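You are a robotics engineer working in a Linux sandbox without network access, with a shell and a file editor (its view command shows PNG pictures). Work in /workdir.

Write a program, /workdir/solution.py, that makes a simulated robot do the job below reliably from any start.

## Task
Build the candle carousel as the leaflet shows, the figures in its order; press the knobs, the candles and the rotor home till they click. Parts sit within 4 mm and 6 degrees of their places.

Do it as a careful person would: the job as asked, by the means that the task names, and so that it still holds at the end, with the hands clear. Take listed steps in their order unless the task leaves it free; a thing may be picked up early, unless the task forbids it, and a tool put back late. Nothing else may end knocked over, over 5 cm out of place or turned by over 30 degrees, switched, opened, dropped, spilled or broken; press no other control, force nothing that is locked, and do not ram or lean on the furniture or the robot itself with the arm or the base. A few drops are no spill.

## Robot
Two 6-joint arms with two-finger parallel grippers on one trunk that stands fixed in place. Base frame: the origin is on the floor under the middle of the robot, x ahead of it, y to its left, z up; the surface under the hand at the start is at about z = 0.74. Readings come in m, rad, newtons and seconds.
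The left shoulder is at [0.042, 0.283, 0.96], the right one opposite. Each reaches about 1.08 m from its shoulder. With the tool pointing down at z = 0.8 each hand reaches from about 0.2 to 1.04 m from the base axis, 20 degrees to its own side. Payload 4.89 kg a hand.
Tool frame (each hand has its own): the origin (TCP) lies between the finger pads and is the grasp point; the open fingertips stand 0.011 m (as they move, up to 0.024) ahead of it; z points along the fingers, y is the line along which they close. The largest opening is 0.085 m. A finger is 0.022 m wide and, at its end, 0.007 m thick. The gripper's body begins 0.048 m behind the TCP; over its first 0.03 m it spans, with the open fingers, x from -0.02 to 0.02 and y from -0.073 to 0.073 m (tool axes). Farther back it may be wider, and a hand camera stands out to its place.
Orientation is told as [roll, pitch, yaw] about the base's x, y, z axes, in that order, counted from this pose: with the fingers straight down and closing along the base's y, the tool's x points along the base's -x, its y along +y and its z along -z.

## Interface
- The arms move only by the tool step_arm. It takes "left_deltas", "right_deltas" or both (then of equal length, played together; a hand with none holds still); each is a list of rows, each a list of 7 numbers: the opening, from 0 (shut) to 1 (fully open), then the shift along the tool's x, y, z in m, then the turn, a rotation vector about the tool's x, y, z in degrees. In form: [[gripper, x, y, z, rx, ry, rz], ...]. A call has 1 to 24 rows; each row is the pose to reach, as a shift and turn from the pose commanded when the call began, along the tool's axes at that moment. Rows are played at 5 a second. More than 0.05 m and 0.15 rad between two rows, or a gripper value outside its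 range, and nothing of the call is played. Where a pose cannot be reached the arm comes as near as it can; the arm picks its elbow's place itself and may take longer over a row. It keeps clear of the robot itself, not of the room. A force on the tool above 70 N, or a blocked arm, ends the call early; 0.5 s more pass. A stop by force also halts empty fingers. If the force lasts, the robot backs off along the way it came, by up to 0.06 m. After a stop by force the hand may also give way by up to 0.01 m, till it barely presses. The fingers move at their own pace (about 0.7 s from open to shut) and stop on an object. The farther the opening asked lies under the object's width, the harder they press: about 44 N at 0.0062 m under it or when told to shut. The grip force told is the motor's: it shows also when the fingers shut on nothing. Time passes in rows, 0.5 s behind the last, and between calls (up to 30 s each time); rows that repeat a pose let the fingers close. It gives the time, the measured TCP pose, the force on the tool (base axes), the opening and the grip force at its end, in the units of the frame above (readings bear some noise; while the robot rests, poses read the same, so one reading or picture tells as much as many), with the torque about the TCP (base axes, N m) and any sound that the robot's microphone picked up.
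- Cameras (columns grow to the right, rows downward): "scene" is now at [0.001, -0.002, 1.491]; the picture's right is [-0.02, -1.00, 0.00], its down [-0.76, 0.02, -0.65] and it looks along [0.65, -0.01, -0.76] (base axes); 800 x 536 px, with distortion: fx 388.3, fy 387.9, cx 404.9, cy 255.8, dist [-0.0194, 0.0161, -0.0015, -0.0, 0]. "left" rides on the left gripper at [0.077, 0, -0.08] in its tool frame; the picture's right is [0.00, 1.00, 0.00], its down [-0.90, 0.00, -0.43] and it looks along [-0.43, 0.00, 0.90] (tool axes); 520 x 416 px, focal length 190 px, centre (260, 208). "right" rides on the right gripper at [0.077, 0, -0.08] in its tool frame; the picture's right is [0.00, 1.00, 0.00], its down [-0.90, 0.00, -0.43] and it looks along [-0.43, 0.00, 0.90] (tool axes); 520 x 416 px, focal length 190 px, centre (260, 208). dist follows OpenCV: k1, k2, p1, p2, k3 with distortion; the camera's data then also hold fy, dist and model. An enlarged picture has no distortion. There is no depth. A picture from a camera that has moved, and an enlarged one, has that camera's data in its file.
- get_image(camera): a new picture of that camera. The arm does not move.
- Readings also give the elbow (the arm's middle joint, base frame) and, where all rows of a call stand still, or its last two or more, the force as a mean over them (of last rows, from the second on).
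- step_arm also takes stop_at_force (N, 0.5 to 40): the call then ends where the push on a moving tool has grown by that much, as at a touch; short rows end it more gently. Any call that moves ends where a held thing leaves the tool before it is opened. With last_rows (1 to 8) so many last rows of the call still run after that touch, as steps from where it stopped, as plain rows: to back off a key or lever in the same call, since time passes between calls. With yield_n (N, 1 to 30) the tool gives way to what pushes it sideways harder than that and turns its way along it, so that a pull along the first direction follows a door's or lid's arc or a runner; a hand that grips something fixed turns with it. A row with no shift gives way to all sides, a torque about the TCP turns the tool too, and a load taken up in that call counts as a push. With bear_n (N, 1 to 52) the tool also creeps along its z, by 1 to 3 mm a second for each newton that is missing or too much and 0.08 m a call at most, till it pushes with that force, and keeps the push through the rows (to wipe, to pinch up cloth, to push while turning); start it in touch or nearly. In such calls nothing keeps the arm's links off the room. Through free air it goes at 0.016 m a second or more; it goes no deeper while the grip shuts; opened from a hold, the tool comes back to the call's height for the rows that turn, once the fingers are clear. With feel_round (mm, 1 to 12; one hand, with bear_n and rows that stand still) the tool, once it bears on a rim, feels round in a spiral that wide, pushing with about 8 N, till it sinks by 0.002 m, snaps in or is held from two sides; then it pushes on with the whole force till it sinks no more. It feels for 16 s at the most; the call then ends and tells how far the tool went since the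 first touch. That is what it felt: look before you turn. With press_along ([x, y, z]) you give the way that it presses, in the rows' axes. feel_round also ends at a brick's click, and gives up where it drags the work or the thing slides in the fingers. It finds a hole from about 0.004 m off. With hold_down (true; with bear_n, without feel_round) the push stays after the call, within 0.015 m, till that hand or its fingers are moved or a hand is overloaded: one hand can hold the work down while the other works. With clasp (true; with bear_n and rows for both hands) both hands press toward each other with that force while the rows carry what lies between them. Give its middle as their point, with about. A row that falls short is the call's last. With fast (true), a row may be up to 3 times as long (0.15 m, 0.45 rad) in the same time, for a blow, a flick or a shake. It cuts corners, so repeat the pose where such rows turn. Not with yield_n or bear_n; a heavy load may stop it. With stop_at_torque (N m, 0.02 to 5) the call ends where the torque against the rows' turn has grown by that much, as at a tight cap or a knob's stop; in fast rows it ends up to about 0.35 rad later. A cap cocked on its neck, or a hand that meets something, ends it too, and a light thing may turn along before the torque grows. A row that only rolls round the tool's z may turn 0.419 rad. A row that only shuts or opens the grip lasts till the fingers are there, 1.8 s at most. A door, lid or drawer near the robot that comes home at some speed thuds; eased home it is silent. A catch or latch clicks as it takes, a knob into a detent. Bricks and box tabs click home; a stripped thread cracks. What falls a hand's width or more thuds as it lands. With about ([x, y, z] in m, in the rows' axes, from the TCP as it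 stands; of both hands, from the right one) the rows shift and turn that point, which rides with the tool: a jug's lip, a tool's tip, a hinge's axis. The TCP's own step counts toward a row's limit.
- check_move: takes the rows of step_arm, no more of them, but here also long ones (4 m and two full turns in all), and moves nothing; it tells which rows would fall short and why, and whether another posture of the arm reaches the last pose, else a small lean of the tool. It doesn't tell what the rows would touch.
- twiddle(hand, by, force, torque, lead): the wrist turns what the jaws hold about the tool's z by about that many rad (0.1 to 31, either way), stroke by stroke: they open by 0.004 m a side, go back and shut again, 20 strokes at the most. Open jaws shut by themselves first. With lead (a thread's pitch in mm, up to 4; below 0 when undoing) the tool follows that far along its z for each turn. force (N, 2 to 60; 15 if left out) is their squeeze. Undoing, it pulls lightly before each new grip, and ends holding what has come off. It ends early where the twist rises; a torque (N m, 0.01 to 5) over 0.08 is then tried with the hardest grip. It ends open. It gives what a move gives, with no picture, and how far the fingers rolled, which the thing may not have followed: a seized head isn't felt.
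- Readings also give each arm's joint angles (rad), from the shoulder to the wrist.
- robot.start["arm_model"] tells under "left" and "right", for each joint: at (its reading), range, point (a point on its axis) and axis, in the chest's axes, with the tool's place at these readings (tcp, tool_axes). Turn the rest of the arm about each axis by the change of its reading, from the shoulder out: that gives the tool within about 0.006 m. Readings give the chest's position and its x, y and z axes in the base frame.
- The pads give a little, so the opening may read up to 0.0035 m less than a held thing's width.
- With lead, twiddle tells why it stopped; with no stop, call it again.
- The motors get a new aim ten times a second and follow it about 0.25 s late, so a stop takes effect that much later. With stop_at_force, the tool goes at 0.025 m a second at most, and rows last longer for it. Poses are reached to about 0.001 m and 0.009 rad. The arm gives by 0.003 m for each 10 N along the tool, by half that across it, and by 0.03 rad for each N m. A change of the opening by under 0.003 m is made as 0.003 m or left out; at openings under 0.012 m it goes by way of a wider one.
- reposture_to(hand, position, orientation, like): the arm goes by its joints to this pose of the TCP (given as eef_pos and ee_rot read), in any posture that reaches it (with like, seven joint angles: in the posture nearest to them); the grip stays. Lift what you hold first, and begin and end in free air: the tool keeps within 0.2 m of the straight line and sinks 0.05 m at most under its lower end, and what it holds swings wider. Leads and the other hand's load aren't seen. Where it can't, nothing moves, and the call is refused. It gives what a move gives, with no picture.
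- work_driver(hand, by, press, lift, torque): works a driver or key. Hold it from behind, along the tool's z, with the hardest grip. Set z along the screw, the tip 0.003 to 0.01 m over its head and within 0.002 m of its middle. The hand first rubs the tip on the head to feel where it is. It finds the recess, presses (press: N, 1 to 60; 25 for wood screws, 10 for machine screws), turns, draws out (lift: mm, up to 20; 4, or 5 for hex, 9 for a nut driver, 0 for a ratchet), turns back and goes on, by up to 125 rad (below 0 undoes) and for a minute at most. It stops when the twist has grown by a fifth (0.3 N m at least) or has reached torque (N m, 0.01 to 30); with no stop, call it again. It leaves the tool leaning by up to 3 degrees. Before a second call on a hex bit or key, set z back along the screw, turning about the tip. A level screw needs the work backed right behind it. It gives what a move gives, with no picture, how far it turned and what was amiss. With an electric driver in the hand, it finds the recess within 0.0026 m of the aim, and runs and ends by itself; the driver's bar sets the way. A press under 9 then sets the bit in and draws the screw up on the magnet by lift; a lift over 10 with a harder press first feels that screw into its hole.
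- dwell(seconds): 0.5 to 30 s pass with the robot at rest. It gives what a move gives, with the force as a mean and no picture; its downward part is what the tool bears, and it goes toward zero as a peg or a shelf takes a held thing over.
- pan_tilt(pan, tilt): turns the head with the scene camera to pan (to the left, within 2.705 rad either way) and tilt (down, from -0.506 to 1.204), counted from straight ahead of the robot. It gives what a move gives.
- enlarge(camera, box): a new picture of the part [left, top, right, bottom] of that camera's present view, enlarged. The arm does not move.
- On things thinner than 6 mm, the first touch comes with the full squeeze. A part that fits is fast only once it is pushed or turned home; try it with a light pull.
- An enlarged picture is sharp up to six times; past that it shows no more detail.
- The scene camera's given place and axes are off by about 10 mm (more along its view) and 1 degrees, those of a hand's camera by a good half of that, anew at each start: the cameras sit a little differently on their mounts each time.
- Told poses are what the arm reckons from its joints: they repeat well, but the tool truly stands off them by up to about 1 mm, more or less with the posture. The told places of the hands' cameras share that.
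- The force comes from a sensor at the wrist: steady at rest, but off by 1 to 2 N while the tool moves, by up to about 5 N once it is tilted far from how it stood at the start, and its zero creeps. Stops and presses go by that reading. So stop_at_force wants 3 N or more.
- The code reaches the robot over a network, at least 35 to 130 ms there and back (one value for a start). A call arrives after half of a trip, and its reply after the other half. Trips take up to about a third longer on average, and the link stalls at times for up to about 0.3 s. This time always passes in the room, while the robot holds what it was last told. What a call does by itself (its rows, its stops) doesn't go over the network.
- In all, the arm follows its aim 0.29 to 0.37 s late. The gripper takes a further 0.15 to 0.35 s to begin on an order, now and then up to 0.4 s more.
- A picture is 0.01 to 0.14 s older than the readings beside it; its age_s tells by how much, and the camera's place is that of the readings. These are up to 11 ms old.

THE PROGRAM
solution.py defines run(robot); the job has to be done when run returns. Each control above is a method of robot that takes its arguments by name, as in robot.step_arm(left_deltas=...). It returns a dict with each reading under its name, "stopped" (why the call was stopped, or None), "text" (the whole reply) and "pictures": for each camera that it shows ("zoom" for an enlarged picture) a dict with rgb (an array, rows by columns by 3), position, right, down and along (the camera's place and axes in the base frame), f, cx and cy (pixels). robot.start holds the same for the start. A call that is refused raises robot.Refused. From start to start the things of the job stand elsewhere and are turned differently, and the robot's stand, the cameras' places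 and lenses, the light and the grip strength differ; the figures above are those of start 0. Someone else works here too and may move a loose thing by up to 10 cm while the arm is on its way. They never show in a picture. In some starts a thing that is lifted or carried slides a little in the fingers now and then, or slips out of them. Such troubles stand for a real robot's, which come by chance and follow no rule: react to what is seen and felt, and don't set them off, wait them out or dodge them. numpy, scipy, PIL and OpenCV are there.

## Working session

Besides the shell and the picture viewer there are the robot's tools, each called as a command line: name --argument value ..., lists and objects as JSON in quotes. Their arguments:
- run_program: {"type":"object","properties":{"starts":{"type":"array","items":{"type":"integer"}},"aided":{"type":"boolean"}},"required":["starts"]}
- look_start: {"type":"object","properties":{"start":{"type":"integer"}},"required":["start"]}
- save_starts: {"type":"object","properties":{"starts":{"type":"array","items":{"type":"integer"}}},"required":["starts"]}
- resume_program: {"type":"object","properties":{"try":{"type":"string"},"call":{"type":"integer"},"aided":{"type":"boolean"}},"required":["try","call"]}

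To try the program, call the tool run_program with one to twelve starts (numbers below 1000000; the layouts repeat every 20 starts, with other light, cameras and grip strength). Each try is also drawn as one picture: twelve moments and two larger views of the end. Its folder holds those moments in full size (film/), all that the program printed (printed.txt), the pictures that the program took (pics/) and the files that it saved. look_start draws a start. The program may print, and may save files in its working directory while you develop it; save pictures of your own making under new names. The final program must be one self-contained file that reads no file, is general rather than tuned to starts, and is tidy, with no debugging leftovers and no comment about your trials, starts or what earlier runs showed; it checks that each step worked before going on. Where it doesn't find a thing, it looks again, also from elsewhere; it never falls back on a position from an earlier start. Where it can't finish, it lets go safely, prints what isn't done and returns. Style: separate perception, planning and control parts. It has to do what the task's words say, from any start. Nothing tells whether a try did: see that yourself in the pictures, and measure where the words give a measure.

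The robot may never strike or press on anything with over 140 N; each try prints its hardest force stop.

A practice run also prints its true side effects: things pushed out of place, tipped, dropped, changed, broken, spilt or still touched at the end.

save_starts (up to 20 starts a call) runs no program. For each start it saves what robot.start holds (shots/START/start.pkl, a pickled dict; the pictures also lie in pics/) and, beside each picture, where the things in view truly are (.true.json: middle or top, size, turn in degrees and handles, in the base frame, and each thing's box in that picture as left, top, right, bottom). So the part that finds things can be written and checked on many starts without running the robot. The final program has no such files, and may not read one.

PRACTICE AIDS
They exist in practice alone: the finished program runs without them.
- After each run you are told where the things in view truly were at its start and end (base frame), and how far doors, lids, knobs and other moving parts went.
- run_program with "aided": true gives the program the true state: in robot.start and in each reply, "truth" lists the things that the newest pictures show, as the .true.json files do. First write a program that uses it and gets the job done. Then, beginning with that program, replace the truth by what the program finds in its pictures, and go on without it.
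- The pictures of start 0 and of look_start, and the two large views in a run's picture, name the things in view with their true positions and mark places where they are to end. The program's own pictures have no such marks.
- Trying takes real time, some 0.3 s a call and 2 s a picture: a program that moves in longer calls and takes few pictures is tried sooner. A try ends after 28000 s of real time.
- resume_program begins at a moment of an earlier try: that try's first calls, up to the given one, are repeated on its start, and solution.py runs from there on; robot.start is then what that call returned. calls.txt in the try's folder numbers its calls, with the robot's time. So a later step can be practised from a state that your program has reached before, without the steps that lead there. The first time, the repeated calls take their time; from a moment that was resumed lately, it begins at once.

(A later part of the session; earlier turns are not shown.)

```bash
cd /workdir; cat src/planner.py
```

```text
from kinematics import *
# ======================================================================================
# Planning, part 2: free room and routes.
# ======================================================================================

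LINK_RADIUS = 0.045
WRIST_RADIUS, WRIST_START, WRIST_END = 0.039, -0.096, -0.2
SIGHT_LINE = np.linspace((0.077, 0, -0.08), (0.02, 0, -0.005), 10)
TOUCHING = 0.5 * MM
TRAVEL_ROOM = 12 * MM
DETOURS = ((0.6, 0.1, 1.08), (0.5, 0.25, 1.15), (0.6, 0.1, 1.22), (0.7, 0.3, 1.15))


def rows_along(corners, stride, swing=0.13):
    """Poses from the first corner through the others, at most `stride` m and `swing` rad apart."""
    poses = []
    for start, end in zip(corners, corners[1:]):
        step = inverse(start) @ end
        count = int(max(np.linalg.norm(step[:3, 3]) / stride, np.linalg.norm(turn_vector(step[:3, :3])) / swing)) + 1
        poses += [between(start, end, (k + 1) / count) for k in range(count)]
    return poses


def at_height(pose, height):
    return shifted(pose, UP * (height - pose[2, 3]))


def hand_angles(tool):
    return Rotation.from_matrix(tool[:3, :3] @ tool_axes(0)).as_euler("ZXY")


def righted(tool):
    """A pose somewhat higher, with the fingers straight down."""
    return make_pose(tool[:3, 3] + UP * 0.06, tool_axes(hand_angles(tool)[0]))


def glides(start, end):
    """Straight ways between two tool poses, with the hand turning the short and the long way round."""
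    first, last = hand_angles(start), hand_angles(end)
    short = wrap(last - first)
    for change in (short, short - (np.copysign(2 * np.pi, short[0]), 0, 0)):
        count = int(max(np.linalg.norm((end - start)[:3, 3]) / 0.035, np.linalg.norm(change) / 0.125)) + 1
        yield [make_pose((start + share * (end - start))[:3, 3],
                         Rotation.from_euler("ZXY", first + share * change).as_matrix() @ tool_axes(0))
               for share in np.linspace(0, 1, count + 1)]


class Room:
    """The free room for one arm with a given opening and load (a thing in the tool's frame).

    headroom: how far the hand has to stay over the floor.
    """

    def __init__(self, obstacles, floor, kinematics, opening, load=None, headroom=0.0):
        self.obstacles, self.floor, self.kinematics, self.headroom = obstacles, floor, kinematics, headroom
        blocks, extras = zip(*hand_blocks(round(opening, 3)))
        self.middles, self.halves = np.array([(block.middle, block.half) for block in blocks]).transpose(1, 0, 2)
        self.vertices = np.array([block.vertices for block in blocks])
        self.extras = np.array([*extras, 4 * MM, 15 * MM])
        self.load = None if load is None else load.cloud[::len(load.cloud) // 200 + 1]

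    def gaps(self, tool, links, reaching_down):
        """How far each piece of the hand, the wrist and the arm stays from everything else.

        Fingers that are `reaching_down` may end close over the table or over a thing.
        """
        near = self.obstacles.query_ball_point(transform(tool, (0, 0, -0.085)), 0.15)
        points = np.vstack([self.obstacles.data[near], UP * 9])
        local = transform(inverse(tool), points)
        soles = transform(tool, self.vertices)[..., 2].min(axis=1)
        excess = np.maximum(np.abs(local[:, None] - self.middles) - self.halves, 0)
        distances = np.sqrt(np.einsum("ijk,ijk->ij", excess, excess))
        finger = (self.extras[:-2] == 0) & reaching_down
        distances[finger & (points[:, 2:] < soles - TOUCHING)] = 1
        hand = np.minimum(distances.min(axis=0), np.where(finger, 1, soles - self.floor - self.headroom))
        wrist = np.hypot(np.maximum(np.hypot(*local[:, :2].T) - WRIST_RADIUS, 0),
                         local[:, 2] - np.clip(local[:, 2], WRIST_END, WRIST_START)).min()
        arm = min(self.obstacles.query(links, distance_upper_bound=0.1)[0].min(), links[:, 2].min() - self.floor)
        return np.r_[hand, wrist, arm - LINK_RADIUS]

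    def is_blind(self, tool):
        """Whether something stands between the camera and the fingers."""
        return self.obstacles.query(transform(tool, SIGHT_LINE), distance_upper_bound=9 * MM)[0].min() < np.inf

    def crowding(self, tool):
        """A cost that grows as the arm comes close to things or to its limits; infinite if it meets either."""
        posture = self.kinematics.posture(tool)
        if posture is None:
            return np.inf
        gaps = self.gaps(tool, posture[1], True)
        if gaps.min() < TOUCHING:
            return np.inf
        strain = 3 * np.exp(-self.kinematics.leeway(posture[0]) / 0.05)
        return np.exp((self.extras - gaps) / (3 * MM)).sum() + strain + 1.5 * self.is_blind(tool)

    def is_roomy(self, tool):
        """Whether the arm and its load stay well clear of everything."""
        posture = self.kinematics.posture(tool)
        if posture is None:
            return False
        if self.load is not None:
            load = transform(tool, self.load)
            gap = min(self.obstacles.query(load, distance_upper_bound=0.05)[0].min(), load[:, 2].min() - self.floor)
            if gap < 1.5 * TRAVEL_ROOM:
                return False
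        return np.all(self.gaps(tool, posture[1], False) > TRAVEL_ROOM + self.extras)

    def lookouts(self, tool, rise):
        """The lowest roomy pose at least `rise` over this one, and two beside it for a look from both sides."""
        for height in tool[2, 3] + rise + np.arange(0, 0.3, 0.015):
            top = at_height(tool, height)
            if self.is_roomy(top):
                for sides in ((-1, 1), (-2, 0), (2, 0)):
                    poses = [shifted(top, side * 0.035 * tool[:3, 1]) for side in sides]
                    if all(self.is_roomy(between(top, pose, share)) for pose in poses for share in (0.5, 1)):
                        return top, poses
        return None

    def tops(self, tool):
        """The roomy poses that are reached by going straight up from this one, which may be among things."""
        shaft = (shifted(tool, UP * rise) for rise in np.arange(0, 0.4, 0.012))
        shaft = itertools.dropwhile(lambda pose: not self.is_roomy(pose), shaft)
        shaft = itertools.takewhile(lambda pose: self.crowding(pose) < np.inf, shaft)
        return list(filter(self.is_roomy, list(shaft)[::3]))

    def glide(self, starts, ends):
        """The lowest straight and roomy way from one of the starts to one of the ends, or None.

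        It lingers at both ends, so that the arm cuts no corner.
        """
        for start, end in sorted(itertools.product(starts, ends), key=lambda pair: pair[0][2, 3] + pair[1][2, 3]):
            for poses in glides(start, end):
                postures = [self.kinematics.posture(pose) for pose in poses]
                if None in postures or np.abs(np.diff([joints for joints, _ in postures], axis=0)).max() > 0.6:
                    continue
                if all(map(self.is_roomy, poses)):
                    return [start, start, *poses, end, end]
        return None

    def route(self, start, goal):
        """Poses that lead up from the start, across and down to the goal, if need be by detours; or None."""
        exits, entries = self.tops(start), self.tops(goal)
        if not (exits and entries):
            return None
        stations = [exits, [righted(exits[0])], [righted(entries[0])], entries]
        stations += [[make_pose((x, self.kinematics.side * y, z), tool_axes(0))] for x, y, z in DETOURS]
        detours = range(4, len(stations))
        leg = functools.cache(lambda first, second: self.glide(stations[first], stations[second]))
        for vias in ((), (1,), (2,), (1, 2), *((k,) for k in detours), *((1, k, 2) for k in detours)):
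            pairs = list(zip((0, *vias), (*vias, 3)))
            if all(leg(*pair) for pair in pairs):
                return [*(pose for pair in pairs for pose in leg(*pair)), goal]
        return None


# ======================================================================================
# Planning, part 3: how to hold a part so that it can be both taken and put in.
# ======================================================================================

GRASP_PLAY = 10 * MM
RELEASE_PLAY = 7 * MM
TIP_ROOM = 1.5 * MM
LOOK_RISE = 0.06
AWKWARD = 3.0
SPINS = np.arange(0, 360, 15) * DEG
HANDY_AREA = np.array([(0.38, -0.4), (0.74, 0.4)])
HANDY_REACH = 0.48


@dataclass
class Grip:
    """Where a part is held: its width there and the height of the pads' lowest corner on it (mm).

    tilts: the angles (degrees) that the fingers may make with its axis when it stands;
    lower_soles: where else it may be held when it lies.
    """
    width: float
    sole: float
    tilts: tuple = (0, 15, 30, -15)
    lower_soles: tuple = ()

    def tool_pose(self, tilt, inset=None):
        """The tool's pose in the part's frame; the part's axis passes `inset` mm inside that corner."""
        inset = np.interp(abs(tilt), (0, 15, 40), (11, 6, 4)) if inset is None else inset
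        axes, side = tool_axes(0, tilt * DEG), np.copysign(1, tilt)
        corner = np.array([-side * inset, 0, self.sole]) * MM
        return make_pose(corner - axes @ (side * 11 * MM, 0, finger_reach(self.width * MM)), axes)


FIGURE_GRIP = Grip(24, 2, (0, 15, 25, 35, 45, -15, -30))
GRIPS = {BEARING: Grip(20, 8), SPINDLE: Grip(6, 130, lower_soles=(100, 70, 40)), TURNTABLE: Grip(17.5, 7.5, (35, 42, 50)),
         GNOME: FIGURE_GRIP, SNOWMAN: FIGURE_GRIP, FIR: FIGURE_GRIP, POST: Grip(16.5, 88, lower_soles=(62, 36)),
         CROSSBAR: Grip(24, 2, (0, 15, -15)), KNOB: Grip(18, 2), CANDLE: Grip(14, 34, lower_soles=(20,)),
         ROTOR: Grip(16, 24, (0, 15, -15))}


@dataclass(eq=False)
class Grasp:
    """The tool's pose in a part's frame as the fingers shut (`pick`) and once they have it (`hold`).

    slant: how much wider the part is between the fingers before they have turned it flush.
    """
    pick: np.ndarray
    hold: np.ndarray
    width: float
    cost: float
    slant: float = 0.0

    @property
    def opening(self):
        return self.width + self.slant + GRASP_PLAY


def off_the_table(part, tool, width):
    """A tool pose in the part's frame, drawn back till the open fingers clear the table; and by how much."""
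    corners = np.vstack([block.vertices for block, extra in hand_blocks(round(width + GRASP_PLAY, 3)) if not extra])
    world = part.pose @ tool
    sunk = part.cloud[:, 2].min() + TIP_ROOM - transform(world, corners)[:, 2].min()
    back = max(sunk, 0) / max(-world[2, 2], 1e-3)
    return tool @ make_pose(-back * UP), back


def width_between_pads(kind, tool):
    x, y, z = transform(inverse(tool), kind.cloud).T
    return 2 * np.abs(y[(np.abs(x) < 11 * MM) & (z < finger_reach(0))]).max(initial=0)


def standing_grasps(grip):
    """From any side. An upright hand is liked, with the camera on the side that sees the work."""
    for tilt, spin in itertools.product(grip.tilts, SPINS):
        hold = upright((0, 0, 0), spin) @ grip.tool_pose(tilt)
        yield Grasp(hold, hold, grip.width * MM, 0.4 * (tilt < 0) + 0.006 * abs(tilt))


def headstand_grasps(part):
    """So far aslant that the part can be laid on its side."""
    over = make_pose(UP * part.kind.height, END_OVER_END)
    for grasp in standing_grasps(replace(GRIPS[part.kind], sole=3, tilts=(45, -45))):
        yield replace(grasp, pick=over @ grasp.pick, hold=over @ grasp.hold)


def bar_grasps(part):
    """Across the middle of the bar; if the hand leans aside, the bar tips flush with the pads."""
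    grip = GRIPS[part.kind]
    for tilt, spin, roll in itertools.product(grip.tilts, (0, np.pi), (0, -4, 4, -8, 8)):
        tipped = make_pose(axes=turn([roll * DEG, 0, 0]))
        pick, _ = off_the_table(part, tipped @ upright((0, 0, 0), spin) @ grip.tool_pose(tilt), grip.width * MM)
        yield Grasp(pick, inverse(tipped) @ pick, grip.width * MM, 0.4 * (tilt < 0) + 0.01 * abs(tilt) + 0.15 * abs(roll))


def lying_grasps(part):
    """Across a part that lies on its side, with the fingers as deep as the table lets them."""
    grip, down = GRIPS[part.kind], heading(-part.pose[2, :2])
    for rank, sole in enumerate((grip.sole, *grip.lower_soles)):
        height = transform(part.pose, UP * (sole + 11) * MM)[2] - part.cloud[:, 2].min()
        depth = np.clip(height / MM, grip.width / 2, max(grip.width / 2, 9)) - TIP_ROOM / MM
        for tilt, side, roll in itertools.product((90, 80, 70, 60, 45), (1, -1), (0, -8, 8, -15, 15)):
            tool = replace(grip, sole=sole).tool_pose(side * tilt, 22 * np.cos(tilt * DEG) - depth)
            tool = upright((0, 0, 0), down + (90 - 90 * side + roll) * DEG) @ tool
            hold, back = off_the_table(part, tool, grip.width * MM)
            bite = depth - back / MM
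            cost = 0.4 * (side < 0) + 0.012 * (90 - tilt) + 0.3 * back / MM + 0.1 * rank + 4 * np.exp(-bite / 1.8)
            if bite > 2:
                yield Grasp(hold, hold, grip.width * MM, cost)


def endwise_grasps(part):
    """A short part that lies on its side, by its two ends: good only for moving it over the table."""
    for tilt, yaw in itertools.product((0, 15, 30, -15, -30), (-np.pi / 2, np.pi / 2)):
        axes = tool_axes(heading(part.pose[:3, 2]) + yaw, tilt * DEG)
        hold, _ = off_the_table(part, inverse(part.pose) @ make_pose(part.middle, axes), part.kind.height)
        yield Grasp(hold, hold, part.kind.height, 0.5 + 0.02 * abs(tilt))


def freeing_grasps(part):
    """Anywhere across a part that lies close beside something, even askew: good only for moving it over the table."""
    kind, along = part.kind, unit(part.pose[:3, 2] * (1, 1, 0))
    twists = [(0, 0), (15, 0), (-15, 0), (0, 15), (0, -15)] + [(0, 35), (0, -35)] * int(kind.height < 0.07)
    spots = np.linspace(3 * MM, kind.height - 3 * MM, int(kind.height / 0.013) + 2)
    for spot, tilt, yaw, (roll, skew) in itertools.product(spots, (0, 20, -20, 40, -40), (0, np.pi), twists):
        axes, point = turn(along * roll * DEG) @ tool_axes(heading(along) + yaw, tilt * DEG), make_pose(spot * UP)
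        hold = inverse(part.pose) @ make_pose(transform(part.pose, spot * UP) - 0.014 * axes[:, 2], axes)
        askew = point @ make_pose(axes=turn(part.pose[2, :3] * skew * DEG)) @ inverse(point)
        hold, _ = off_the_table(part, hold, width_between_pads(kind, hold))
        width = width_between_pads(kind, hold)
        if transform(inverse(hold), spot * UP)[2] < finger_reach(width) - 1.5 * MM:
            cost = 0.5 + 0.01 * abs(tilt) + 0.02 * abs(roll) + 0.06 * abs(skew) + 10 * abs(spot - kind.height / 2)
            yield Grasp(askew @ hold, hold, width, cost, max(width_between_pads(kind, askew @ hold) - width, 0))


def grasps_of(part):
    if part.kind is CROSSBAR:
        return list(bar_grasps(part))
    if stands_on_head(part.pose):
        return list(headstand_grasps(part))
    return list(lying_grasps(part) if lies(part.pose) else standing_grasps(GRIPS[part.kind]))


@dataclass(eq=False)
class Transfer:
    """A way to take a part somewhere: by which arm, held how, and to which pose."""
    arm: object
    grasp: Grasp
    goal: np.ndarray
    cost: float


class TransferPlanner:
    """Weighs the ways of moving one part by how near the arm comes to things at either end."""

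    def __init__(self, arms, scene, part):
        self.arms, self.scene, self.part = arms, scene, part
        self.before, self.after = scene.obstacles(), scene.obstacles(part)
        self.firm = scene.obstacles(part, sway=False)
        self.known = {}

    def room(self, arm, opening, hold=None):
        """The room on the way to the part, or, given how it is held, on the way with it."""
        load = None if hold is None else Thing(self.part.kind, inverse(hold))
        return Room(self.after if load else self.before, self.scene.floor, arm.kinematics, opening, load)

    def crowding(self, arm, tool, opening):
        """What it costs to have the hand there; it may brush a swaying spindle if it has to. Failures are avoided."""
        key = (arm, opening, (tool.round(4) + 0.0).tobytes())
            cost = Room(self.firm, self.scene.floor, arm.kinematics, opening).crowding(tool)
            if cost < np.inf and self.part.kind not in (TURNTABLE, CROSSBAR):
                cost = min(cost + AWKWARD, Room(self.after, self.scene.floor, arm.kinematics, opening).crowding(tool))
            failures = sum(np.linalg.norm(offset(pose, tool) / np.repeat((0.03, 0.4), 3)) < 1 for pose in arm.failed_at)
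            self.known[key] = cost + 2 * failures

    def shaft(self, arm, tool, opening, rise, hold=None):
        """The lookout over a pose, and what the way down from there adds to the pose's crowding."""
        key = (arm, opening, (tool.round(4) + 0.0).tobytes(), rise)
            top, _ = self.room(arm, opening, hold).lookouts(tool, rise) or (None, None)
            self.known[key] = top, np.inf
            if top is not None:
                way = top[2, 3] - tool[2, 3]
                worst = max(self.crowding(arm, shifted(tool, UP * up), opening) for up in np.arange(0, way, 0.012))
                self.known[key] = top, worst - self.crowding(arm, tool, opening) + 2 * way

    def options(self, grasps, goals_for):
        for arm, grasp in itertools.product(self.arms, grasps):
            pick = self.part.pose @ grasp.pick
            taking = 0 if arm.load else grasp.cost + arm.effort + self.crowding(arm, pick, grasp.opening)
            for goal in goals_for(grasp) if taking < np.inf else ():
                place = goal @ grasp.hold
                swing = np.arccos(np.clip((np.sum(pick[:3, :3] * place[:3, :3]) - 1) / 2, -1, 1))
                cost = taking + self.crowding(arm, place, grasp.width + RELEASE_PLAY) + 0.12 * swing
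                if cost < np.inf:
                    yield Transfer(arm, grasp, goal, cost)

    def best(self, grasps, goals_for, rise):
        """The best transfer with a clear route, coming in at least `rise` over one of a grasp's goals; or None."""
        best, routes_left = None, 25
        for option in sorted(self.options(grasps, goals_for), key=lambda option: option.cost):
            if not routes_left or best and best.cost < option.cost + 0.6:
                break
            arm, grasp, pick = option.arm, option.grasp, self.part.pose @ option.grasp.pick
            opening = grasp.opening
            above_pick, taking = (pick, 0) if arm.load else self.shaft(arm, pick, opening, LOOK_RISE)
            above_goal, leaving = self.shaft(arm, option.goal @ grasp.hold, grasp.width + RELEASE_PLAY, rise, grasp.hold)
            option.cost += taking + leaving
            if option.cost < (best.cost if best else np.inf):
                routes_left -= 1
                if (self.room(arm, grasp.width, grasp.hold).route(pick, above_goal)
                        and (arm.load or self.room(arm, opening).route(arm.aim, above_pick))):
                    best = option
        return best

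    def grasps(self):
        """The grasps to choose from: just the present one if the part is in a hand."""
        arm = self.arms[0]
        return [Grasp(inverse(arm.load.pose), inverse(arm.load.pose), arm.width, 0.0)] if arm.load else grasps_of(self.part)

    def to_seat(self, step):
        seat, period = self.scene.seat(step), {TURNTABLE: 4, CROSSBAR: 12, ROTOR: 3}.get(step.kind, 1)
        seat = seat @ upright((0, 0, 0), heading((inverse(seat) @ self.scene.base.pose)[:3, 0]))
        goals = [seat @ upright((0, 0, 0), yaw) for yaw in SPINS[::period]]
        grasps = [grasp for grasp in self.grasps() if step not in FIGURE_STEPS or shows_the_peg(grasp)]
        return self.best(grasps, lambda grasp: goals, rise_for(step))

    def open_places(self):
        """Three places on the table that have the most room and lie handy for an arm, best first."""
        part, places = self.part, self.scene.places
        places = places[np.all((places[:, :2] > HANDY_AREA[0]) & (places[:, :2] < HANDY_AREA[1]), axis=1)]
        reach = np.min([np.linalg.norm((places - arm.kinematics.root)[:, :2], axis=1) for arm in self.arms], axis=0)
        room = np.minimum(cKDTree(self.after.data[:, :2]).query(places[:, :2])[0], part.kind.length / 2 + 0.11)
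        merits = room - 0.05 * np.linalg.norm(places - part.middle, axis=1) - 0.6 * np.maximum(HANDY_REACH - reach, 0)
        for _ in range(3):
            place = places[merits.argmax()]
            merits[np.linalg.norm(places - place, axis=1) < 0.12] = -np.inf
            yield place

    def to_open_place(self, step=None):
        """A transfer that stands the part up in an open place, or else lays it there so that it is handy to take."""
        places = [np.array([upright(place, yaw) for yaw in SPINS]) for place in self.open_places()]
        stood = None if stays_lying(self.part) else least_awkward(self.stood_at(goals, step) for goals in places)
        if not (lies(self.part.pose) or stays_lying(self.part)) or stood and stood.cost < 2.5 * AWKWARD:
            return stood
        return least_awkward(map(self.laid_at, places)) or stood

    def stood_at(self, goals, step):
        """A transfer that stands the part at one of these goals; the way on to a step's seat counts in its cost."""
        transfer = self.best(self.grasps(), lambda grasp: goals, LOOK_RISE)
        if not (transfer and step):
            return transfer
        onward = TransferPlanner(self.arms, self.scene, Thing(self.part.kind, transfer.goal)).to_seat(step)
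        return onward and replace(transfer, cost=transfer.cost + onward.cost)

    def laid_at(self, goals):
        """A transfer that lays the part on its side at the handiest of these goals, rolled so that the hand is on top."""
        troubles = np.minimum([self.trouble_taking(goal) for goal in goals], 10 * AWKWARD)
        goals = goals[troubles < troubles.min() + 1] @ lying_pose(self.part.kind)

        def goals_for(grasp):
            return goals @ upright((0, 0, 0), -heading(grasp.hold[:3, 2]))

        on_side = not self.arms[0].load and lies(self.part.pose) and not stands_on_head(self.part.pose)
        endwise = list(endwise_grasps(self.part)) if on_side and self.part.kind in (KNOB, BEARING, SNOWMAN) else []
        transfer = self.best(self.grasps() + endwise, goals_for, LOOK_RISE)
        if on_side and not transfer:
            transfer = self.best(list(freeing_grasps(self.part)), goals_for, LOOK_RISE)
        return transfer and replace(transfer, cost=transfer.cost + troubles.min() + 1)

    def trouble_taking(self, goal):
        """How crowded a hand is that takes the part, once it lies there, aslant enough to bring it upright."""
        kind, grip = self.part.kind, GRIPS[self.part.kind]
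        tool = goal @ lying_pose(kind) @ grip.tool_pose(70 if stays_lying(self.part) else 45)
        return min(self.crowding(arm, shifted(tool, UP * 5 * MM), grip.width * MM + GRASP_PLAY) for arm in self.arms)

    def onto_top(self):
        """An arm, and the pose in which its shut fingertips rest on the part's top; or None."""
        top = transform(self.part.pose, UP * (self.part.kind.height + finger_reach(0)))
        options = itertools.product(self.arms, (make_pose(top, tool_axes(yaw)) for yaw in SPINS))
        costs = [(self.crowding(arm, tool, 0) + arm.effort, arm, tool) for arm, tool in options]
        for cost, arm, tool in sorted(costs, key=lambda option: option[0]):
            if cost < np.inf and self.room(arm, 0).route(arm.aim, shifted(tool, UP * 0.02)):
                return arm, tool
        return None


def least_awkward(transfers):
    """The first of these transfers that is not awkward, else the least awkward one; or None."""
    awkward = []
    for transfer in filter(None, transfers):
        if transfer.cost < AWKWARD:
            return transfer
        awkward.append(transfer)
    return min(awkward, key=lambda transfer: transfer.cost, default=None)


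def rise_for(step):
    """How high over its seat a part is brought for a look."""
    return step.depth * MM + 0.04


def shows_the_peg(grasp):
    """Whether the hand's tilt lets its camera watch the peg under a figure that is held like this."""
    return -32 * DEG < np.arctan2(-grasp.hold[2, 0], -grasp.hold[2, 2]) < 47 * DEG


def stays_lying(part):
    """Whether a part is laid, not stood, on the table: it would not stand, or is handier as it lies."""
    return part.kind in (SPINDLE, POST) or part.kind is KNOB and lies(part.pose)


# ======================================================================================
# Planning, part 4: the way down onto a seat.
# ======================================================================================

CROSSBAR_DIP = 2.5 * DEG
RESTING_LEAN = 4.5 * DEG


def tipping(scene, figures):
    """The swing about the spindle's foot that takes the turntable to where the weight of these figures will tip it."""
    turntable, foot = scene.built[TURNTABLE_STEP].pose, make_pose(scene.built[SPINDLE_STEP].pose[:3, 3])
    heavy_side = turntable[:3, :2] @ sum(np.array(step.place[:2]) for step in figures)
    if np.linalg.norm(heavy_side) < 1:
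        return np.eye(4)
    axis = unit(UP + np.tan(RESTING_LEAN) * unit(heavy_side * (1, 1, 0)))
    return foot @ make_pose(axes=turn(np.cross(turntable[:3, 2], axis))) @ inverse(foot)


def gates_of(scene, step):
    """Where a part meets a tip or a mouth on its way down, as (pose, its own point there); and where it ends.

    The crossbar comes down aslant, so that it meets one post after the other.
    """
    seat, foot = scene.seat(step), np.zeros(3)
    if step.kind not in (TURNTABLE, CROSSBAR):
        return [(seat @ upright(UP * step.depth * MM), foot)], seat
    spindle = scene.built[SPINDLE_STEP]
    tip = transform(spindle.pose, UP * SPINDLE.height)
    if step.kind is TURNTABLE:
        seat = upright(spindle.pose[:3, 3] + np.array(step.place) * MM, heading(seat[:3, 0]))
        return [(make_pose(tip, seat[:3, :3]), foot), (at_height(seat, tip[2] - 0.02), foot)], seat
    first, second = (transform(scene.seat(post), UP * POST.height) for post in POST_STEPS)
    seat = at_height(upright((first + second) / 2, heading(first - second)), seat[2, 3])
    aslant, holes = seat[:3, :3] @ turn([0, CROSSBAR_DIP, 0]), np.c_[SOCKET_PLACES, (0, 0)] * MM
    return [(make_pose(top - aslant @ hole, aslant), hole) for top, hole in zip((tip, first, second), (foot, *holes))], seat


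class HoleSearch:
    """Where to aim next, given where a hole was expected and the spots at which a part did not go in."""

    SPOTS = table_grid(np.array([(-4, -4), (4.1, 4.1)]) * MM, 0.25 * MM, 0).reshape(-1, 3)

    def __init__(self, expected):
        self.spots = self.SPOTS + expected
        self.odds = np.exp(-np.linalg.norm(self.SPOTS, axis=1) / MM)

    def caught_from(self, spots):
        return np.exp(-(np.linalg.norm((spots[..., None, :] - self.spots)[..., :2], axis=-1) / (0.85 * MM)) ** 4)

    def rule_out(self, spot):
        self.odds *= 1 - 0.9 * self.caught_from(spot)

    def best_spot(self):
        return self.spots[np.argmax(self.caught_from(self.spots) @ self.odds)]
```

```bash
cd /workdir; cat tmp/st.py tmp/dr.py tmp/map.py tmp/ed.py mk; grep -n "CONFIRM\|FORCED\|Trouble\| plan \|built \|UNDO\|NOT HOME" runs/031_start41/full.txt | head -90 | cut -c1-220
```

```text
# offline: exec the dev build and load a state pickle
import os,sys; os.environ['OMP_NUM_THREADS']='1'
import types
M=types.ModuleType('<run_path>'); sys.modules['<run_path>']=M
exec(compile(open('/workdir/solution.py').read(),'solution.py','exec'),M.__dict__)
globals().update({k:v for k,v in M.__dict__.items() if not k.startswith('__')})
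class _PX: n=0; last=None
PX[0]=_PX()
def state(run,i):
    return U_(open('/workdir/runs/%s/state_%s.pkl'%(run,i),'rb')).load()[1]
def getlog(s): return pickle.load(open('/workdir/runs/%s/log.pkl'%s,'rb'))
def pose_at(L,n,name):
    r=[e for e in L['log'] if e[0]<=n and e[1]!='enlarge'][-1][3]
    return make_pose(r[name+'_eef_pos'],Rotation.from_euler('xyz',r[name+'_ee_rot']).as_matrix()@tool_axes(0))
# drop dataset: samples() -> (run, stock index, kind, place, truth things)
exec(open('/workdir/tmp/st.py').read())
import re as _re
NAMES={'spindle bearing':'bearing','carousel spindle':'spindle','carousel turntable':'turntable','wooden fir':'fir','wooden snowman':'snowman','wooden gnome':'gnome','carousel post':'post','carousel crossbar':'crossbar','post knob':'knob','carousel rotor':'rotor','carousel candle':'candle'}
def truth_upto(L,lo,hi):
    best=[]
    for e in L['log']:
        if lo<=e[0]<=hi and e[3].get('truth'):
            T=e[3]['truth']; T=T['things'] if isinstance(T,dict) else T
            for t in T:
                if not any(b['name']==t['name'] and np.linalg.norm(np.subtract(b['centre'],t['centre']))<.008 for b in best): best.append(t)
    return best
def mkview(L,r,cams):
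    key=r['mount'].tobytes()
    if key not in cams:
        cam=cams[key]=Camera.__new__(Camera); cam.mount=r['mount']; cam.correction=r['corr'].copy(); cam.table_tone=r['tone']
    v=View(dict(r['pic'],n=r['n'],rgb=cv2.imdecode(L['pics'][r['n']],1)[...,::-1].copy()),cams[key],r['opening'],r['load'] and Thing(KINDS[r['load'][0]],r['load'][1])); v.n=r['n']; return v
def stock(run,L,k):
    n,(s,recs)=U_(open('/workdir/runs/%s/stock_%d.pkl'%(run,k),'rb')).load(); cams={}
    return n,s,[mkview(L,r,cams) for r in recs]
def drawmap(s,marks=(),f='tmp/a.png',x0=1150,y0=750,sc=.8):
    img=np.full((int(1000*sc),int(1500*sc),3),255,np.uint8)
    def P(p): return (int((y0-p[1]*1000)*sc),int((x0-p[0]*1000)*sc))
    for p in s.places: cv2.circle(img,P(p),1,(200,200,200),-1)
    for p in s.clutter[np.argsort(s.clutter[:,2])]:
        h=min(1,(p[2]-.74)/.3); cv2.circle(img,P(p),2,(0,int(200*(1-h)),int(255*h)),-1)
    for t in s.things:
        for p in t.cloud[::2]:
            h=min(1,(p[2]-.74)/.3); cv2.circle(img,P(p),1,(int(255*(1-h)),0,int(255*h)),-1)
        cv2.putText(img,'%s %.2f'%(t.kind.name[:5],t.quality),P(t.middle),0,.4,(0,0,0),1)
    for p in marks: cv2.circle(img,P(p),8,(0,160,0),2)
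    cv2.imwrite(f,img)
def sub(f,a,b,n=1):
    f='/workdir/'+f; t=open(f).read(); assert t.count(a)>=1,(f,a); open(f,'w').write(t.replace(a,b,n))
def redef(f,start,end,new):
    """replace from the line starting with `start` up to (not including) `end` (None: EOF)"""
    f='/workdir/'+f; t=open(f).read(); i=t.index(start); j=t.index(end,i+1) if end else len(t); open(f,'w').write(t[:i]+new+t[j:])
#!/bin/bash
# ./mk [python overrides]: dev build
cd /workdir; echo "$1" > tmp/over.py; python build.py tmp/dev.py tmp/over.py && python -c "import ast;ast.parse(open('solution.py').read())"
4:[57]  plan bearing left pick 105/-0/0 place 108/-0/0 cost 2.9 
6:Trouble: the bearing is not where it was.
35:[123]   CONFIRM fir 3 [ 410. -140.  764.] lean 0 q0.60 -> [([408.0, -140.0, 767.0], 0, 0.86)]
39:[131]   CONFIRM snowman 3 [ 550. -279.  767.] lean 8 q0.64 -> [([549.0, -278.0, 764.0], 0, 0.59)]
42:[131]  plan bearing left pick -75/-0/0 place -73/0/-0 cost 1.3 
44:Trouble: the bearing is not where it was.
77:[198]   CONFIRM fir 3 [ 410. -140.  764.] lean 4 q0.60 -> [([408.0, -140.0, 767.0], 0, 0.91)]
81:[206]   CONFIRM snowman 3 [ 547. -279.  764.] lean 4 q0.63 -> [([549.0, -278.0, 765.0], 0, 0.69)]
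84:[206]  plan bearing left pick -105/-0/0 place -103/0/-0 cost 1.6 
86:Trouble: the bearing is not where it was.
123:[273]   CONFIRM fir 3 [ 410. -140.  763.] lean 0 q0.58 -> [([408.0, -140.0, 767.0], 0, 0.88)]
135:[281]   CONFIRM bearing 3 [644. 705. 753.] lean 24 q0.67 -> []
138:Trouble: no bearing was found.
188:[342]   CONFIRM fir 3 [ 410. -140.  763.] lean 5 q0.57 -> [([408.0, -140.0, 767.0], 0, 0.91)]
192:[350]   CONFIRM snowman 3 [ 546. -279.  765.] lean 5 q0.63 -> [([549.0, -278.0, 765.0], 0, 0.69)]
205:[359]   CONFIRM bearing 3 [644. 705. 753.] lean 18 q0.71 -> []
208:Trouble: no bearing was found.
261:[420]   CONFIRM fir 3 [ 410. -140.  764.] lean 0 q0.61 -> [([408.0, -140.0, 767.0], 0, 0.93)]
265:[428]   CONFIRM snowman 3 [ 547. -278.  764.] lean 4 q0.64 -> [([549.0, -278.0, 764.0], 0, 0.65)]
278:[437]   CONFIRM bearing 3 [707. 565. 755.] lean 112 q0.71 -> []
281:Trouble: no bearing was found.
345:[501]   CONFIRM gnome 4 [ 544. -178.  766.] lean 4 q0.65 -> [([545.0, -178.0, 767.0], 0, 0.79)]
349:[508]   CONFIRM fir 3 [ 411. -140.  764.] lean 0 q0.61 -> [([408.0, -140.0, 767.0], 0, 0.88)]
353:[516]   CONFIRM snowman 3 [ 546. -280.  765.] lean 5 q0.64 -> [([549.0, -278.0, 764.0], 0, 0.66)]
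365:[525]   CONFIRM bearing 3 [704. 605. 757.] lean 115 q0.78 -> []
368:Trouble: no bearing was found.
419:[586]   CONFIRM fir 3 [ 410. -140.  764.] lean 6 q0.60 -> [([408.0, -140.0, 767.0], 0, 0.94)]
423:[594]   CONFIRM snowman 3 [ 547. -279.  765.] lean 3 q0.63 -> [([549.0, -278.0, 765.0], 0, 0.72)]
435:[603]   CONFIRM bearing 3 [706. 566. 750.] lean 33 q0.69 -> []
438:Trouble: no bearing was found.
476:[665]   CONFIRM fir 3 [840. 722. 826.] lean 107 q0.77 -> []
490:[671]   CONFIRM bearing 2 [ 649. -296.  750.] lean 11 q0.78 -> [([651.0, -297.0, 749.0], 0, 0.91)]
493:[671]  plan bearing left pick -72/15/0 place -73/15/-0 cost 4.1 
507:[708]  built bearing [-0.5  0.3  0. ] lean 0.1
509:[708]  plan spindle left pick 92/-0/0 place 92/-0/0 cost 0.2 
524:[745]  built spindle [-0.5 -0.2  0. ] lean 0.2
526:[745]  plan turntable left pick -111/42/0 place -133/42/0 cost 0.9 
543:[789]  built turntable [ 0.5 -0.8  0. ] lean 3.5
545:[789]  plan gnome right pick 28/35/0 place 33/32/-2 cost 1.6 
616:[848]  built gnome [ 1.   0.4 -0. ] lean 5.3
618:[848]  plan snowman left pick -84/35/0 place -88/32/4 cost 1.9 
685:[906]  built snowman [ 0.2  0.4 -0. ] lean 5.0
687:Trouble: no fir was found.
707:[962]   CONFIRM fir 3 [ 411. -140.  766.] lean 0 q0.75 -> [([408.0, -140.0, 767.0], 0, 0.94)]
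710:[962]  plan fir right pick 145/35/0 place 152/30/0 cost 0.9 
777:[1018]  built fir [0.3 0.2 0. ] lean 4.1
779:[1018]  plan post left pick -103/15/0 place -103/15/-0 cost 0.7 
793:[1058]  built post [ 0.  -0.1  0. ] lean 0.1
795:[1058]  plan post left pick -13/-0/0 place -13/-0/-0 cost 0.3 
809:[1092]  built post [ 0.3 -0.1  0. ] lean 0.8
811:[1092]  plan crossbar left pick -109/-0/0 place -58/0/-0 cost 0.5 
843:[1139]  built crossbar [ 0.6 -0.4  0. ] lean 0.2
845:Trouble: there is no way to get at the knob.
854:Trouble: there is no way to get at the knob.
863:[1234]  plan knob right pick 80/-10/-15 place 75/-10/0 cost 105.7 STAGING
865:Trouble: there is no way to get at the knob.
874:Trouble: there is no way to get at the knob.
883:Trouble: there is no way to get at the knob.
892:Trouble: there is no way to get at the knob.
```

```bash
cd /workdir; ls runs/031_start41 | head -80; cat tmp/dev.py; head -c 2500 runs/031_start41/full.txt
```

```text
calls.txt
confirm_123.pkl
confirm_131.pkl
confirm_198.pkl
confirm_206.pkl
confirm_273.pkl
confirm_281.pkl
confirm_342.pkl
confirm_350.pkl
confirm_359.pkl
confirm_420.pkl
confirm_428.pkl
confirm_437.pkl
confirm_501.pkl
confirm_508.pkl
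confirm_516.pkl
confirm_525.pkl
confirm_586.pkl
confirm_594.pkl
confirm_603.pkl
confirm_665.pkl
confirm_671.pkl
confirm_962.pkl
film
film.png
full.txt
log.pkl
pics
printed.txt
solution.py
state_0.pkl
state_1.pkl
state_2.pkl
state_3.pkl
state_4.pkl
state_5.pkl
state_6.pkl
state_7.pkl
state_8.pkl
state_9.pkl
state_r1.pkl
state_r10.pkl
state_r11.pkl
state_r12.pkl
state_r13.pkl
state_r14.pkl
state_r15.pkl
state_r2.pkl
state_r3.pkl
state_r4.pkl
state_r5.pkl
state_r6.pkl
state_r7.pkl
state_r8.pkl
state_r9.pkl
stock_1.pkl
stock_10.pkl
stock_11.pkl
stock_12.pkl
stock_13.pkl
stock_14.pkl
stock_15.pkl
stock_2.pkl
stock_3.pkl
stock_4.pkl
stock_5.pkl
stock_6.pkl
stock_7.pkl
stock_8.pkl
stock_9.pkl
# ---- development footer (never in the final file)
import pickle, sys, time, traceback, io
np.set_printoptions(precision=1,suppress=True,linewidth=200)
DEV=dict(resume=None,stop=None,verbose=True)
KINDS={k.name:k for k in list(globals().values()) if isinstance(k,Kind)}
class Proxy:
    def __init__(s,robot,n=0): s._r=robot; s.n=n; s.start=robot.start; s.Refused=robot.Refused; s.log=[]; s.last=None; s.pics={}
    def __getattr__(s,name):
        f=getattr(s._r,name)
        def call(**kw):
            r=f(**kw); s.n+=1; s.last=r
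            for p in r.get('pictures',{}).values(): p['n']=s.n; s.pics[s.n]=cv2.imencode('.jpg',p['rgb'][...,::-1],[cv2.IMWRITE_JPEG_QUALITY,98,cv2.IMWRITE_JPEG_SAMPLING_FACTOR,cv2.IMWRITE_JPEG_SAMPLING_FACTOR_444])[1]
            s.log.append((s.n,name,kw,{k:({c:{a:b for a,b in p.items() if a!='rgb'} for c,p in v.items()} if k=='pictures' else v) for k,v in r.items()}))
            if name not in('enlarge','get_image'):
                odd=[l for l in r['text'].split('\n') if not l.startswith(('t:','left_','right_','chest','head pan','left joints','right joints'))]
                odd=[l for l in odd if 'by as much as was asked' not in l and not l.startswith(('hardest press','stops so far'))]
                if odd: say('  !',' | '.join(odd)[:400])
            return r
        return call
PX=[None]; FITS=[]
def say(*a): print('[%d]'%PX[0].n,*a)
class P_(pickle.Pickler):
    def persistent_id(s,o):
        if isinstance(o,Proxy): return 'robot'
        if isinstance(o,Kind): return 'k'+o.name
        if isinstance(o,Step): return 's%d'%LEAFLET.index(o)
        if isinstance(o,type) and globals().get(o.__name__) is o: return 'c'+o.__name__
class U_(pickle.Unpickler):
    def persistent_load(s,p): return PX[0] if p=='robot' else KINDS[p[1:]] if p[0]=='k' else LEAFLET[int(p[1:])] if p[0]=='s' else globals()[p[1:]]
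def dvec(a,b): return np.r_[(b[:3,3]-a[:3,3])*1000,turn_vector(b[:3,:3]@a[:3,:3].T)/DEG]
def eul(T):
    a=Rotation.from_matrix(T[:3,:3]@tool_axes(0)).as_euler('ZXY')/DEG; return '%.0f/%.0f/%.0f'%(a[0],-a[2],a[1])
_vinit=View.__init__
def vinit(s,picture,camera,opening,load=None):
    _vinit(s,picture,camera,opening,load); s.rec=dict(n=picture.get('n'),pic={k:v for k,v in picture.items() if k!='rgb'},opening=opening,load=load and (load.kind.name,load.pose))
View.__init__=vinit
def vrec(v): return dict(v.rec,mount=v.camera.mount,corr=v.camera.correction.copy(),tone=v.camera.table_tone)
_fit=fit
def fit(thing,views,freedom,start=None,slack=1.5*MM,others=()):
    r=_fit(thing,views,freedom,start,slack,others); who=sys._getframe(1).f_code.co_name
    if who=='measure_seated': thing=sys._getframe(1).f_locals['part']
    if len(views)<15 and who!='recalibrate' and sys._getframe(2).f_code.co_name!='<genexpr>':
        FITS.append(dict(n=PX[0].n,who=who,kind=thing.kind.name,prior=thing.pose,start=start,pose=r.pose,q=r.quality,freedom=freedom,slack=slack,views=[vrec(v) for v in views],others=[(o.kind.name,o.pose) for o in others]))
        if DEV['verbose']: say('  fit#%d'%(len(FITS)-1),who,thing.kind.name,'q%.2f'%r.quality,dvec(thing.pose,r.pose))
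    return r
_cal=calibrate
def calibrate(views,base,*a):
    r=_cal(views,base,*a); camera=views[0].camera
    if len(views)<10:
        FITS.append(dict(n=PX[0].n,who='cal',kind='base',prior=base.pose,pose=r.pose,q=r.quality,views=[vrec(v) for v in views],others=[]))
        say('  cal',len(views),'q%.2f'%r.quality,dvec(base.pose,r.pose),dvec(np.eye(4),camera.correction))
    return r
def wrap_method(cls,name,before=None,after=None):
    f=getattr(cls,name)
    def g(s,*a,**k):
        if before: before(s,*a,**k)
        r=f(s,*a,**k)
        if after: after(s,r,*a,**k)
        return r
    setattr(cls,name,g)
def where(s): return (inverse(W[0].scene.base.pose)@s.carried.pose)[:3,3]*1000
wrap_method(Arm,'sink',after=lambda s,r,*a:say('  sink',r,'F',s.force,'part',where(s)))
def after_play(s,r,poses,**o):
    if DEV['verbose'] and s.load and (o.get('stop_at_force')==6 or not r) or sys._getframe(2).f_code.co_name=='press':
        h=vis(s.pose)
        if s.load and W[0].scene: h=(inverse(W[0].scene.base.pose)@s.carried.pose)[:3,3]*1000
        say('  play',len(poses),o.get('stop_at_force',''),r,'F',s.force,'w%.1f'%(s.width*1000),'err',dvec(s.aim,s.pose)[:3],'part',h)
wrap_method(Arm,'play',after=after_play)
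wrap_method(Builder,'plan',after=lambda s,r,part,*a:say(' plan',part.kind.name,r[0].arm.name,'pick',eul(part.pose@r[0].grasp.pick),'place',eul(r[0].goal@r[0].grasp.hold),'cost %.1f'%r[0].cost,'' if r[1] else 'STAGING'))
class Halt(BaseException): pass
def before_build(s,step):
    i=LEAFLET.index(step); say('STEP',i,step.kind.name,'t=%.0f'%PX[0].last['t'] if PX[0].last and 't' in PX[0].last else '')
    with open('state_%d.pkl'%i,'wb') as f: P_(f).dump((PX[0].n,s))
    if DEV['stop']==i: raise Halt
wrap_method(Builder,'build',before=before_build,after=lambda s,r,step:say(' built',step.kind.name,dvec(np.eye(4),inverse(s.scene.seat(step))@s.scene.built[step].pose)[:3],'lean %.1f'%(lean_of(s.scene.built[step].pose)/DEG)))
W=[None]
def after_watch(s,r,arm,step,*a):
    T=s.scene.built[step.host].pose; out=unit(T[:3,:3]@(np.array(step.place)*(1,1,0))); d=(arm.carried.pose-s.scene.seat(step))[:3,3]*1000
    say('  peg tipped %.1f'%(r*1000),'fig out/on/up',np.array([d@out,d@np.cross(T[:3,2],out),d@T[:3,2]-10]),'lean %.1f'%(lean_of(T)/DEG),'z %.1f'%(vis(T)[2]))
wrap_method(Builder,'watch_peg',after=after_watch)
_open=Scene.open_steps.fget
Scene.open_steps=property(lambda s:[x for x in _open(s) if DEV.get('only') is None or LEAFLET.index(x) in DEV['only']])
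def vis(T): return (inverse(W[0].scene.base.pose)@T)[:3,3]*1000
wrap_method(Scene,'is_home',after=lambda s,r,step:say('  home' if r else '  NOT HOME',step.kind.name,dvec(np.eye(4),inverse(s.seat(step))@s.built[step].pose)))
wrap_method(Scene,'undo',before=lambda s,step:say('  UNDO',step.kind.name))
wrap_method(Builder,'press_from_above',after=lambda s,r,step:say('  TOP PRESS',step.kind.name,r.clicked))
NREC=[0]
def before_recover(s,trouble):
    NREC[0]+=1
    with open('state_r%d.pkl'%NREC[0],'wb') as f: P_(f).dump((PX[0].n,s))
    if NREC[0]>DEV.get('maxrec',99): raise Halt
def after_recover(s,r,trouble):
    say(' recovered; loose:','WANTED' if s.scene.wanted and not s.working_arm.load else '',[k.name for k in s.scene.wanted])
    if DEV.get('halt_lost') and s.scene.wanted and not s.working_arm.load: raise Halt
wrap_method(Job,'recover',before=before_recover,after=after_recover)
STOCK=[]
def before_stock(s,views,*a):
    STOCK.append(1)
    with open('stock_%d.pkl'%len(STOCK),'wb') as f: P_(f).dump((PX[0].n,(s,[vrec(v) for v in views])))
wrap_method(Scene,'take_stock',before=before_stock)
def after_confirm(s,r,part,views):
    new=[t for t in s.loose if t.kind is part.kind and np.linalg.norm(t.middle-part.middle)<.02]
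    say('  CONFIRM',part.kind.name,len(views),(part.middle*1000).round(),'lean %.0f q%.2f'%(lean_of(part.pose)/DEG,part.quality),'->',[((t.middle*1000).round().tolist(),round(lean_of(t.pose)/DEG),round(float(t.quality),2)) for t in new])
    with open('confirm_%d.pkl'%PX[0].n,'wb') as f: P_(f).dump((PX[0].n,(s,part,[vrec(v) for v in views])))
wrap_method(Scene,'confirm',after=after_confirm)
wrap_method(Builder,'__init__',after=lambda s,r,*a:W.__setitem__(0,s))
SLIP={}; RNG=[None]; NSLIP=Counter()
def after_grip(s,r,arm,part,grasp):
    k=part.kind.name; SLIP.pop(arm,None)
    if RNG[0].random()<DEV.get('slip',0) and k in DEV.get('slip_kinds',[k]) and NSLIP[k]<DEV.get('slip_max',1)*sum(x.kind is part.kind for x in LEAFLET):
        SLIP[arm]=int(RNG[0].integers(*DEV.get('slip_rows',(3,15)))); NSLIP[k]+=1
wrap_method(Builder,'grip',after=after_grip)
_play=Arm.play
def play(s,poses,**o):
    if s.load and s in SLIP:
        k=SLIP[s]
        if k>=len(poses): SLIP[s]-=len(poses)
        else:
            del SLIP[s]; d=s.deltas(poses[:k+3])
            for row in d[s.name+'_deltas'][k:]: row[0]=min(1,(s.width+.008)/FULL_OPENING)
            s.read(s.robot.step_arm(**d)); s.aim=s.pose; part,s.load=s.carried,None
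            say('  FORCED SLIP',part.kind.name,(part.middle*1000).round())
            raise Slip(f"the {part.kind.name} slipped out of the fingers",part)
    return _play(s,poses,**o)
Arm.play=play
_run=run
def run(robot):
    PX[0]=px=Proxy(robot); t0=time.time(); out=sys.stdout; sys.stdout=buf=io.StringIO()
    RNG[0]=np.random.default_rng(int(robot.start['pictures']['scene']['rgb'].sum())+DEV.get('seed',0))
    try:
        if DEV.get('exp'): DEV['exp'](px)
        elif DEV['resume']:
            d,i=DEV['resume']; px.n,w=U_(open('/workdir/runs/%s/state_%d.pkl'%(d,i),'rb')).load(); W[0]=w
            w.work(); w.finish()
        else: _run(px)
    except Halt: pass
    except Exception:
        print(traceback.format_exc()[-DEV.get('tb',300):]); P_(open('state_err.pkl','wb')).dump((px.n,W[0]))
    if PX[0].last: print('END t=%.0f'%max(e[3].get('t',0) for e in px.log), 'open',[x.kind.name for x in W[0].scene.open_steps] if W[0].scene else None)
    sys.stdout=out; print(''.join(l for l in buf.getvalue().splitlines(True) if any(w in l for w in DEV.get('keys',('!','Trouble','Error','Not done','NOT'))))[-700:]); open('full.txt','w').write(buf.getvalue())
    print('real %.0f s, cpu %.0f, calls %d, pics %d'%(time.time()-t0,time.process_time(),px.n,len(px.pics)))
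    pickle.dump(dict(log=px.log,pics=px.pics,fits=FITS,start={k:v for k,v in px.start.items() if k!='pictures'}),open('log.pkl','wb'))
def peek(arm,tag):
    if not DEV.get('peek') or not arm.load or arm.load.kind.name not in DEV['peek'] or abs(arm.pose[2,2])>.8: return
    px=PX[0]; p=px.start['pictures']['scene']; T=told_pose(p); foot=arm.carried.pose[:3,3]
    l=transform(inverse(T),foot+UP*.02); u,v=l[:2]/l[2]*p['f']+(p['cx'],p['cy'])
    r=px._r.enlarge(camera='scene',box=[int(u-66),int(v-44),int(u+67),int(v+45)]); px.n+=1
    cv2.imwrite('peek_%d.jpg'%px.n,r['pictures']['zoom']['rgb'][...,::-1])
    tr=[t for t in r.get('truth',[]) if arm.load.kind.name in str(t) or 'bearing' in str(t)]
    say('  PEEK',tag,'model mid',(arm.carried.middle*1000).round(1),'foot',(foot*1000).round(1),str(tr)[:600])
wrap_method(Arm,'sink',before=lambda s,*a:peek(s,'hover'),after=lambda s,r,*a:peek(s,'sunk'))
[43]   cal 4 q0.97 [-2.   1.1  0.5 -0.  -0.  -0.6] [ 5.1 -0.4  2.9  0.8  0.2  0.5]
[57]   cal 5 q0.96 [ 2.3 -0.5 -0.3  0.  -0.   0.8] [ 1.9  0.1 -5.3 -0.2  0.8  0.1]
[57] STEP 0 bearing 
[57]  plan bearing left pick 105/-0/0 place 108/-0/0 cost 2.9 
[62]   fit#2 measure_resting bearing q0.27 [ 0.  -0.1  0.2 -0.   0.   0. ]
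Trouble: the bearing is not where it was.
[81]   fit#3 sharpen base q0.91 [-0.1  0.1  0.  -0.  -0.  -0. ]
[116]   fit#4 measure_freely fir q0.58 [ 1.3 -1.3 -0.7  0.2 -1.7 -0.1]
[116]   fit#5 measure_freely fir q0.58 [0.2 0.3 0.4 0.  0.  0. ]
[116]   fit#6 measure_freely fir q0.58 [ 0.8 -0.7 -1.   0.4 -1.7 -0. ]
[116]   fit#7 measure_freely fir q0.60 [0.2 0.4 0.4 0.  0.  0. ]
[116]   fit#8 measure_freely fir q0.49 [ 1.1  1.6  2.   3.9 -1.2 -0.3]
[116]   fit#9 measure_freely fir q0.35 [ 1.3  1.3  3.8  6.8  0.5 -1.6]
[116]   fit#10 measure_freely fir q0.34 [-1.1 -0.6  1.  -4.5  0.7 -2.5]
[116]   fit#11 measure_freely fir q0.35 [ 0.3  1.3  0.8 -0.8  0.1 -0.4]
[116]   fit#12 measure_freely fir q0.58 [ 0.3 -2.  -1.2 -1.2  1.2  0. ]
[116]   fit#13 measure_freely fir q0.58 [0.4 0.3 0.6 0.  0.  0. ]
[116]   fit#14 measure_freely fir q0.59 [-0.2 -2.  -0.4 -1.5  0.8 -0.1]
[116]   fit#15 measure_freely fir q0.60 [1.  0.4 0.6 0.  0.  0. ]
[116]   fit#16 measure_freely fir q0.60 [-0.6 -1.3 -4.   1.4 -0.5  1.3]
[116]   fit#17 measure_freely snowman q0.57 [ 0.1 -1.8 -1.5 -1.8 -0.3 -1.1]
[116]   fit#18 measure_freely snowman q0.62 [-0.9  3.1 -0.   3.5  2.1  3. ]
[116]   fit#19 measure_freely snowman q0.50 [ 0.5  0.3  1.2 -0.8 -0.9 -1.7]
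[116]   fit#20 measure_freely snowman q0.50 [ 0.4 -0.5  1.1  0.   0.   0. ]
[116]   fit#21 measure_freely snowman q0.39 [-0.4  1.3  1.  -2.2 -3.7 -0.6]
[116]   fit#22 measure_freely snowman q0.41 [-0.8 -2.6  0.4 -1.4  3.   4. ]
[116]   fit#23 measure_freely snowman q0.51 [ 0.7 -1.   0.4  1.8 -0.5  1.6]
[116]   fit#24 measure_freely snowman q0.63 [ 0.3 -0.   1.2 -2.2 -0.6 -4.7]
[116]   fit#25 measure_freely snowman q0.59 [-0.  -0.   0.4  0.   0.   0. ]
[116]   fit#26 measure_freely snowman q0.64 [-0.7  2.9 -0.7  3.4  1.1  1. ]
[116]   fit#27 measure_freely snowman q0.57 [-0.7  1.1  0.4 -2.3 -0.7  1.4]
[123]   fit#28 measure_freely fir q0.85 [-0.4  0.1 -0.1 -0.2  0.1 -0. ]
[123]   fit#29 measure_freely fir q0.86 [ 0. -0.  0.  0.  0.  0.]
[123]   fit#30 measure_freely fir q0.26 [-0.2  0.4 -1.1  0.3 -0.9  0.6]
[123]   CONFIRM fir 3 [ 410. -140.  764.] lean 0 q0.60 -> [([408.0, -140.0, 767.0], 0, 0.86)]
[131]   fit#31 measure_
```

look_start --start 41

```text
t: 0.0
left_eef_pos: [0.5395, 0.2541, 1.0426]
left_ee_rot: [0.0, -0.002, 0.0]
left_wrist_force: [0.0, 0.0, 0.0]
left_moment: [0.0, 0.0, 0.0]
left_width: 0.0851
left_grip_force: 0.2
left_joint angles: [0.065, 0.023, 0.0, 1.806, 1.831, 1.571, 0.066]
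left_elbow: [0.0698, 0.4121, 1.385]
right_eef_pos: [0.5584, -0.2108, 1.0223]
right_ee_rot: [0.0, 0.0, 0.0]
right_wrist_force: [0.0, 0.0, 0.0]
right_moment: [0.0, 0.0, 0.0]
right_width: 0.0851
right_grip_force: 0.1
right_joint angles: [0.147, 0.117, 0.0, 1.758, 1.874, 1.571, 0.147]
right_elbow: [0.1081, -0.4061, 1.382]
chest position: [-0.0, 0.0002, 0.9601]
chest axes: [[1.0, 0.0, 0.0], [0.0, 1.0, 0.0], [0.0, 0.0, 1.0]]
head pan, tilt: [0.131, 0.958]
pictures: runs/032_start41/pics/000_scene.png, runs/032_start41/pics/000_right.png, runs/032_start41/pics/000_left.png
```

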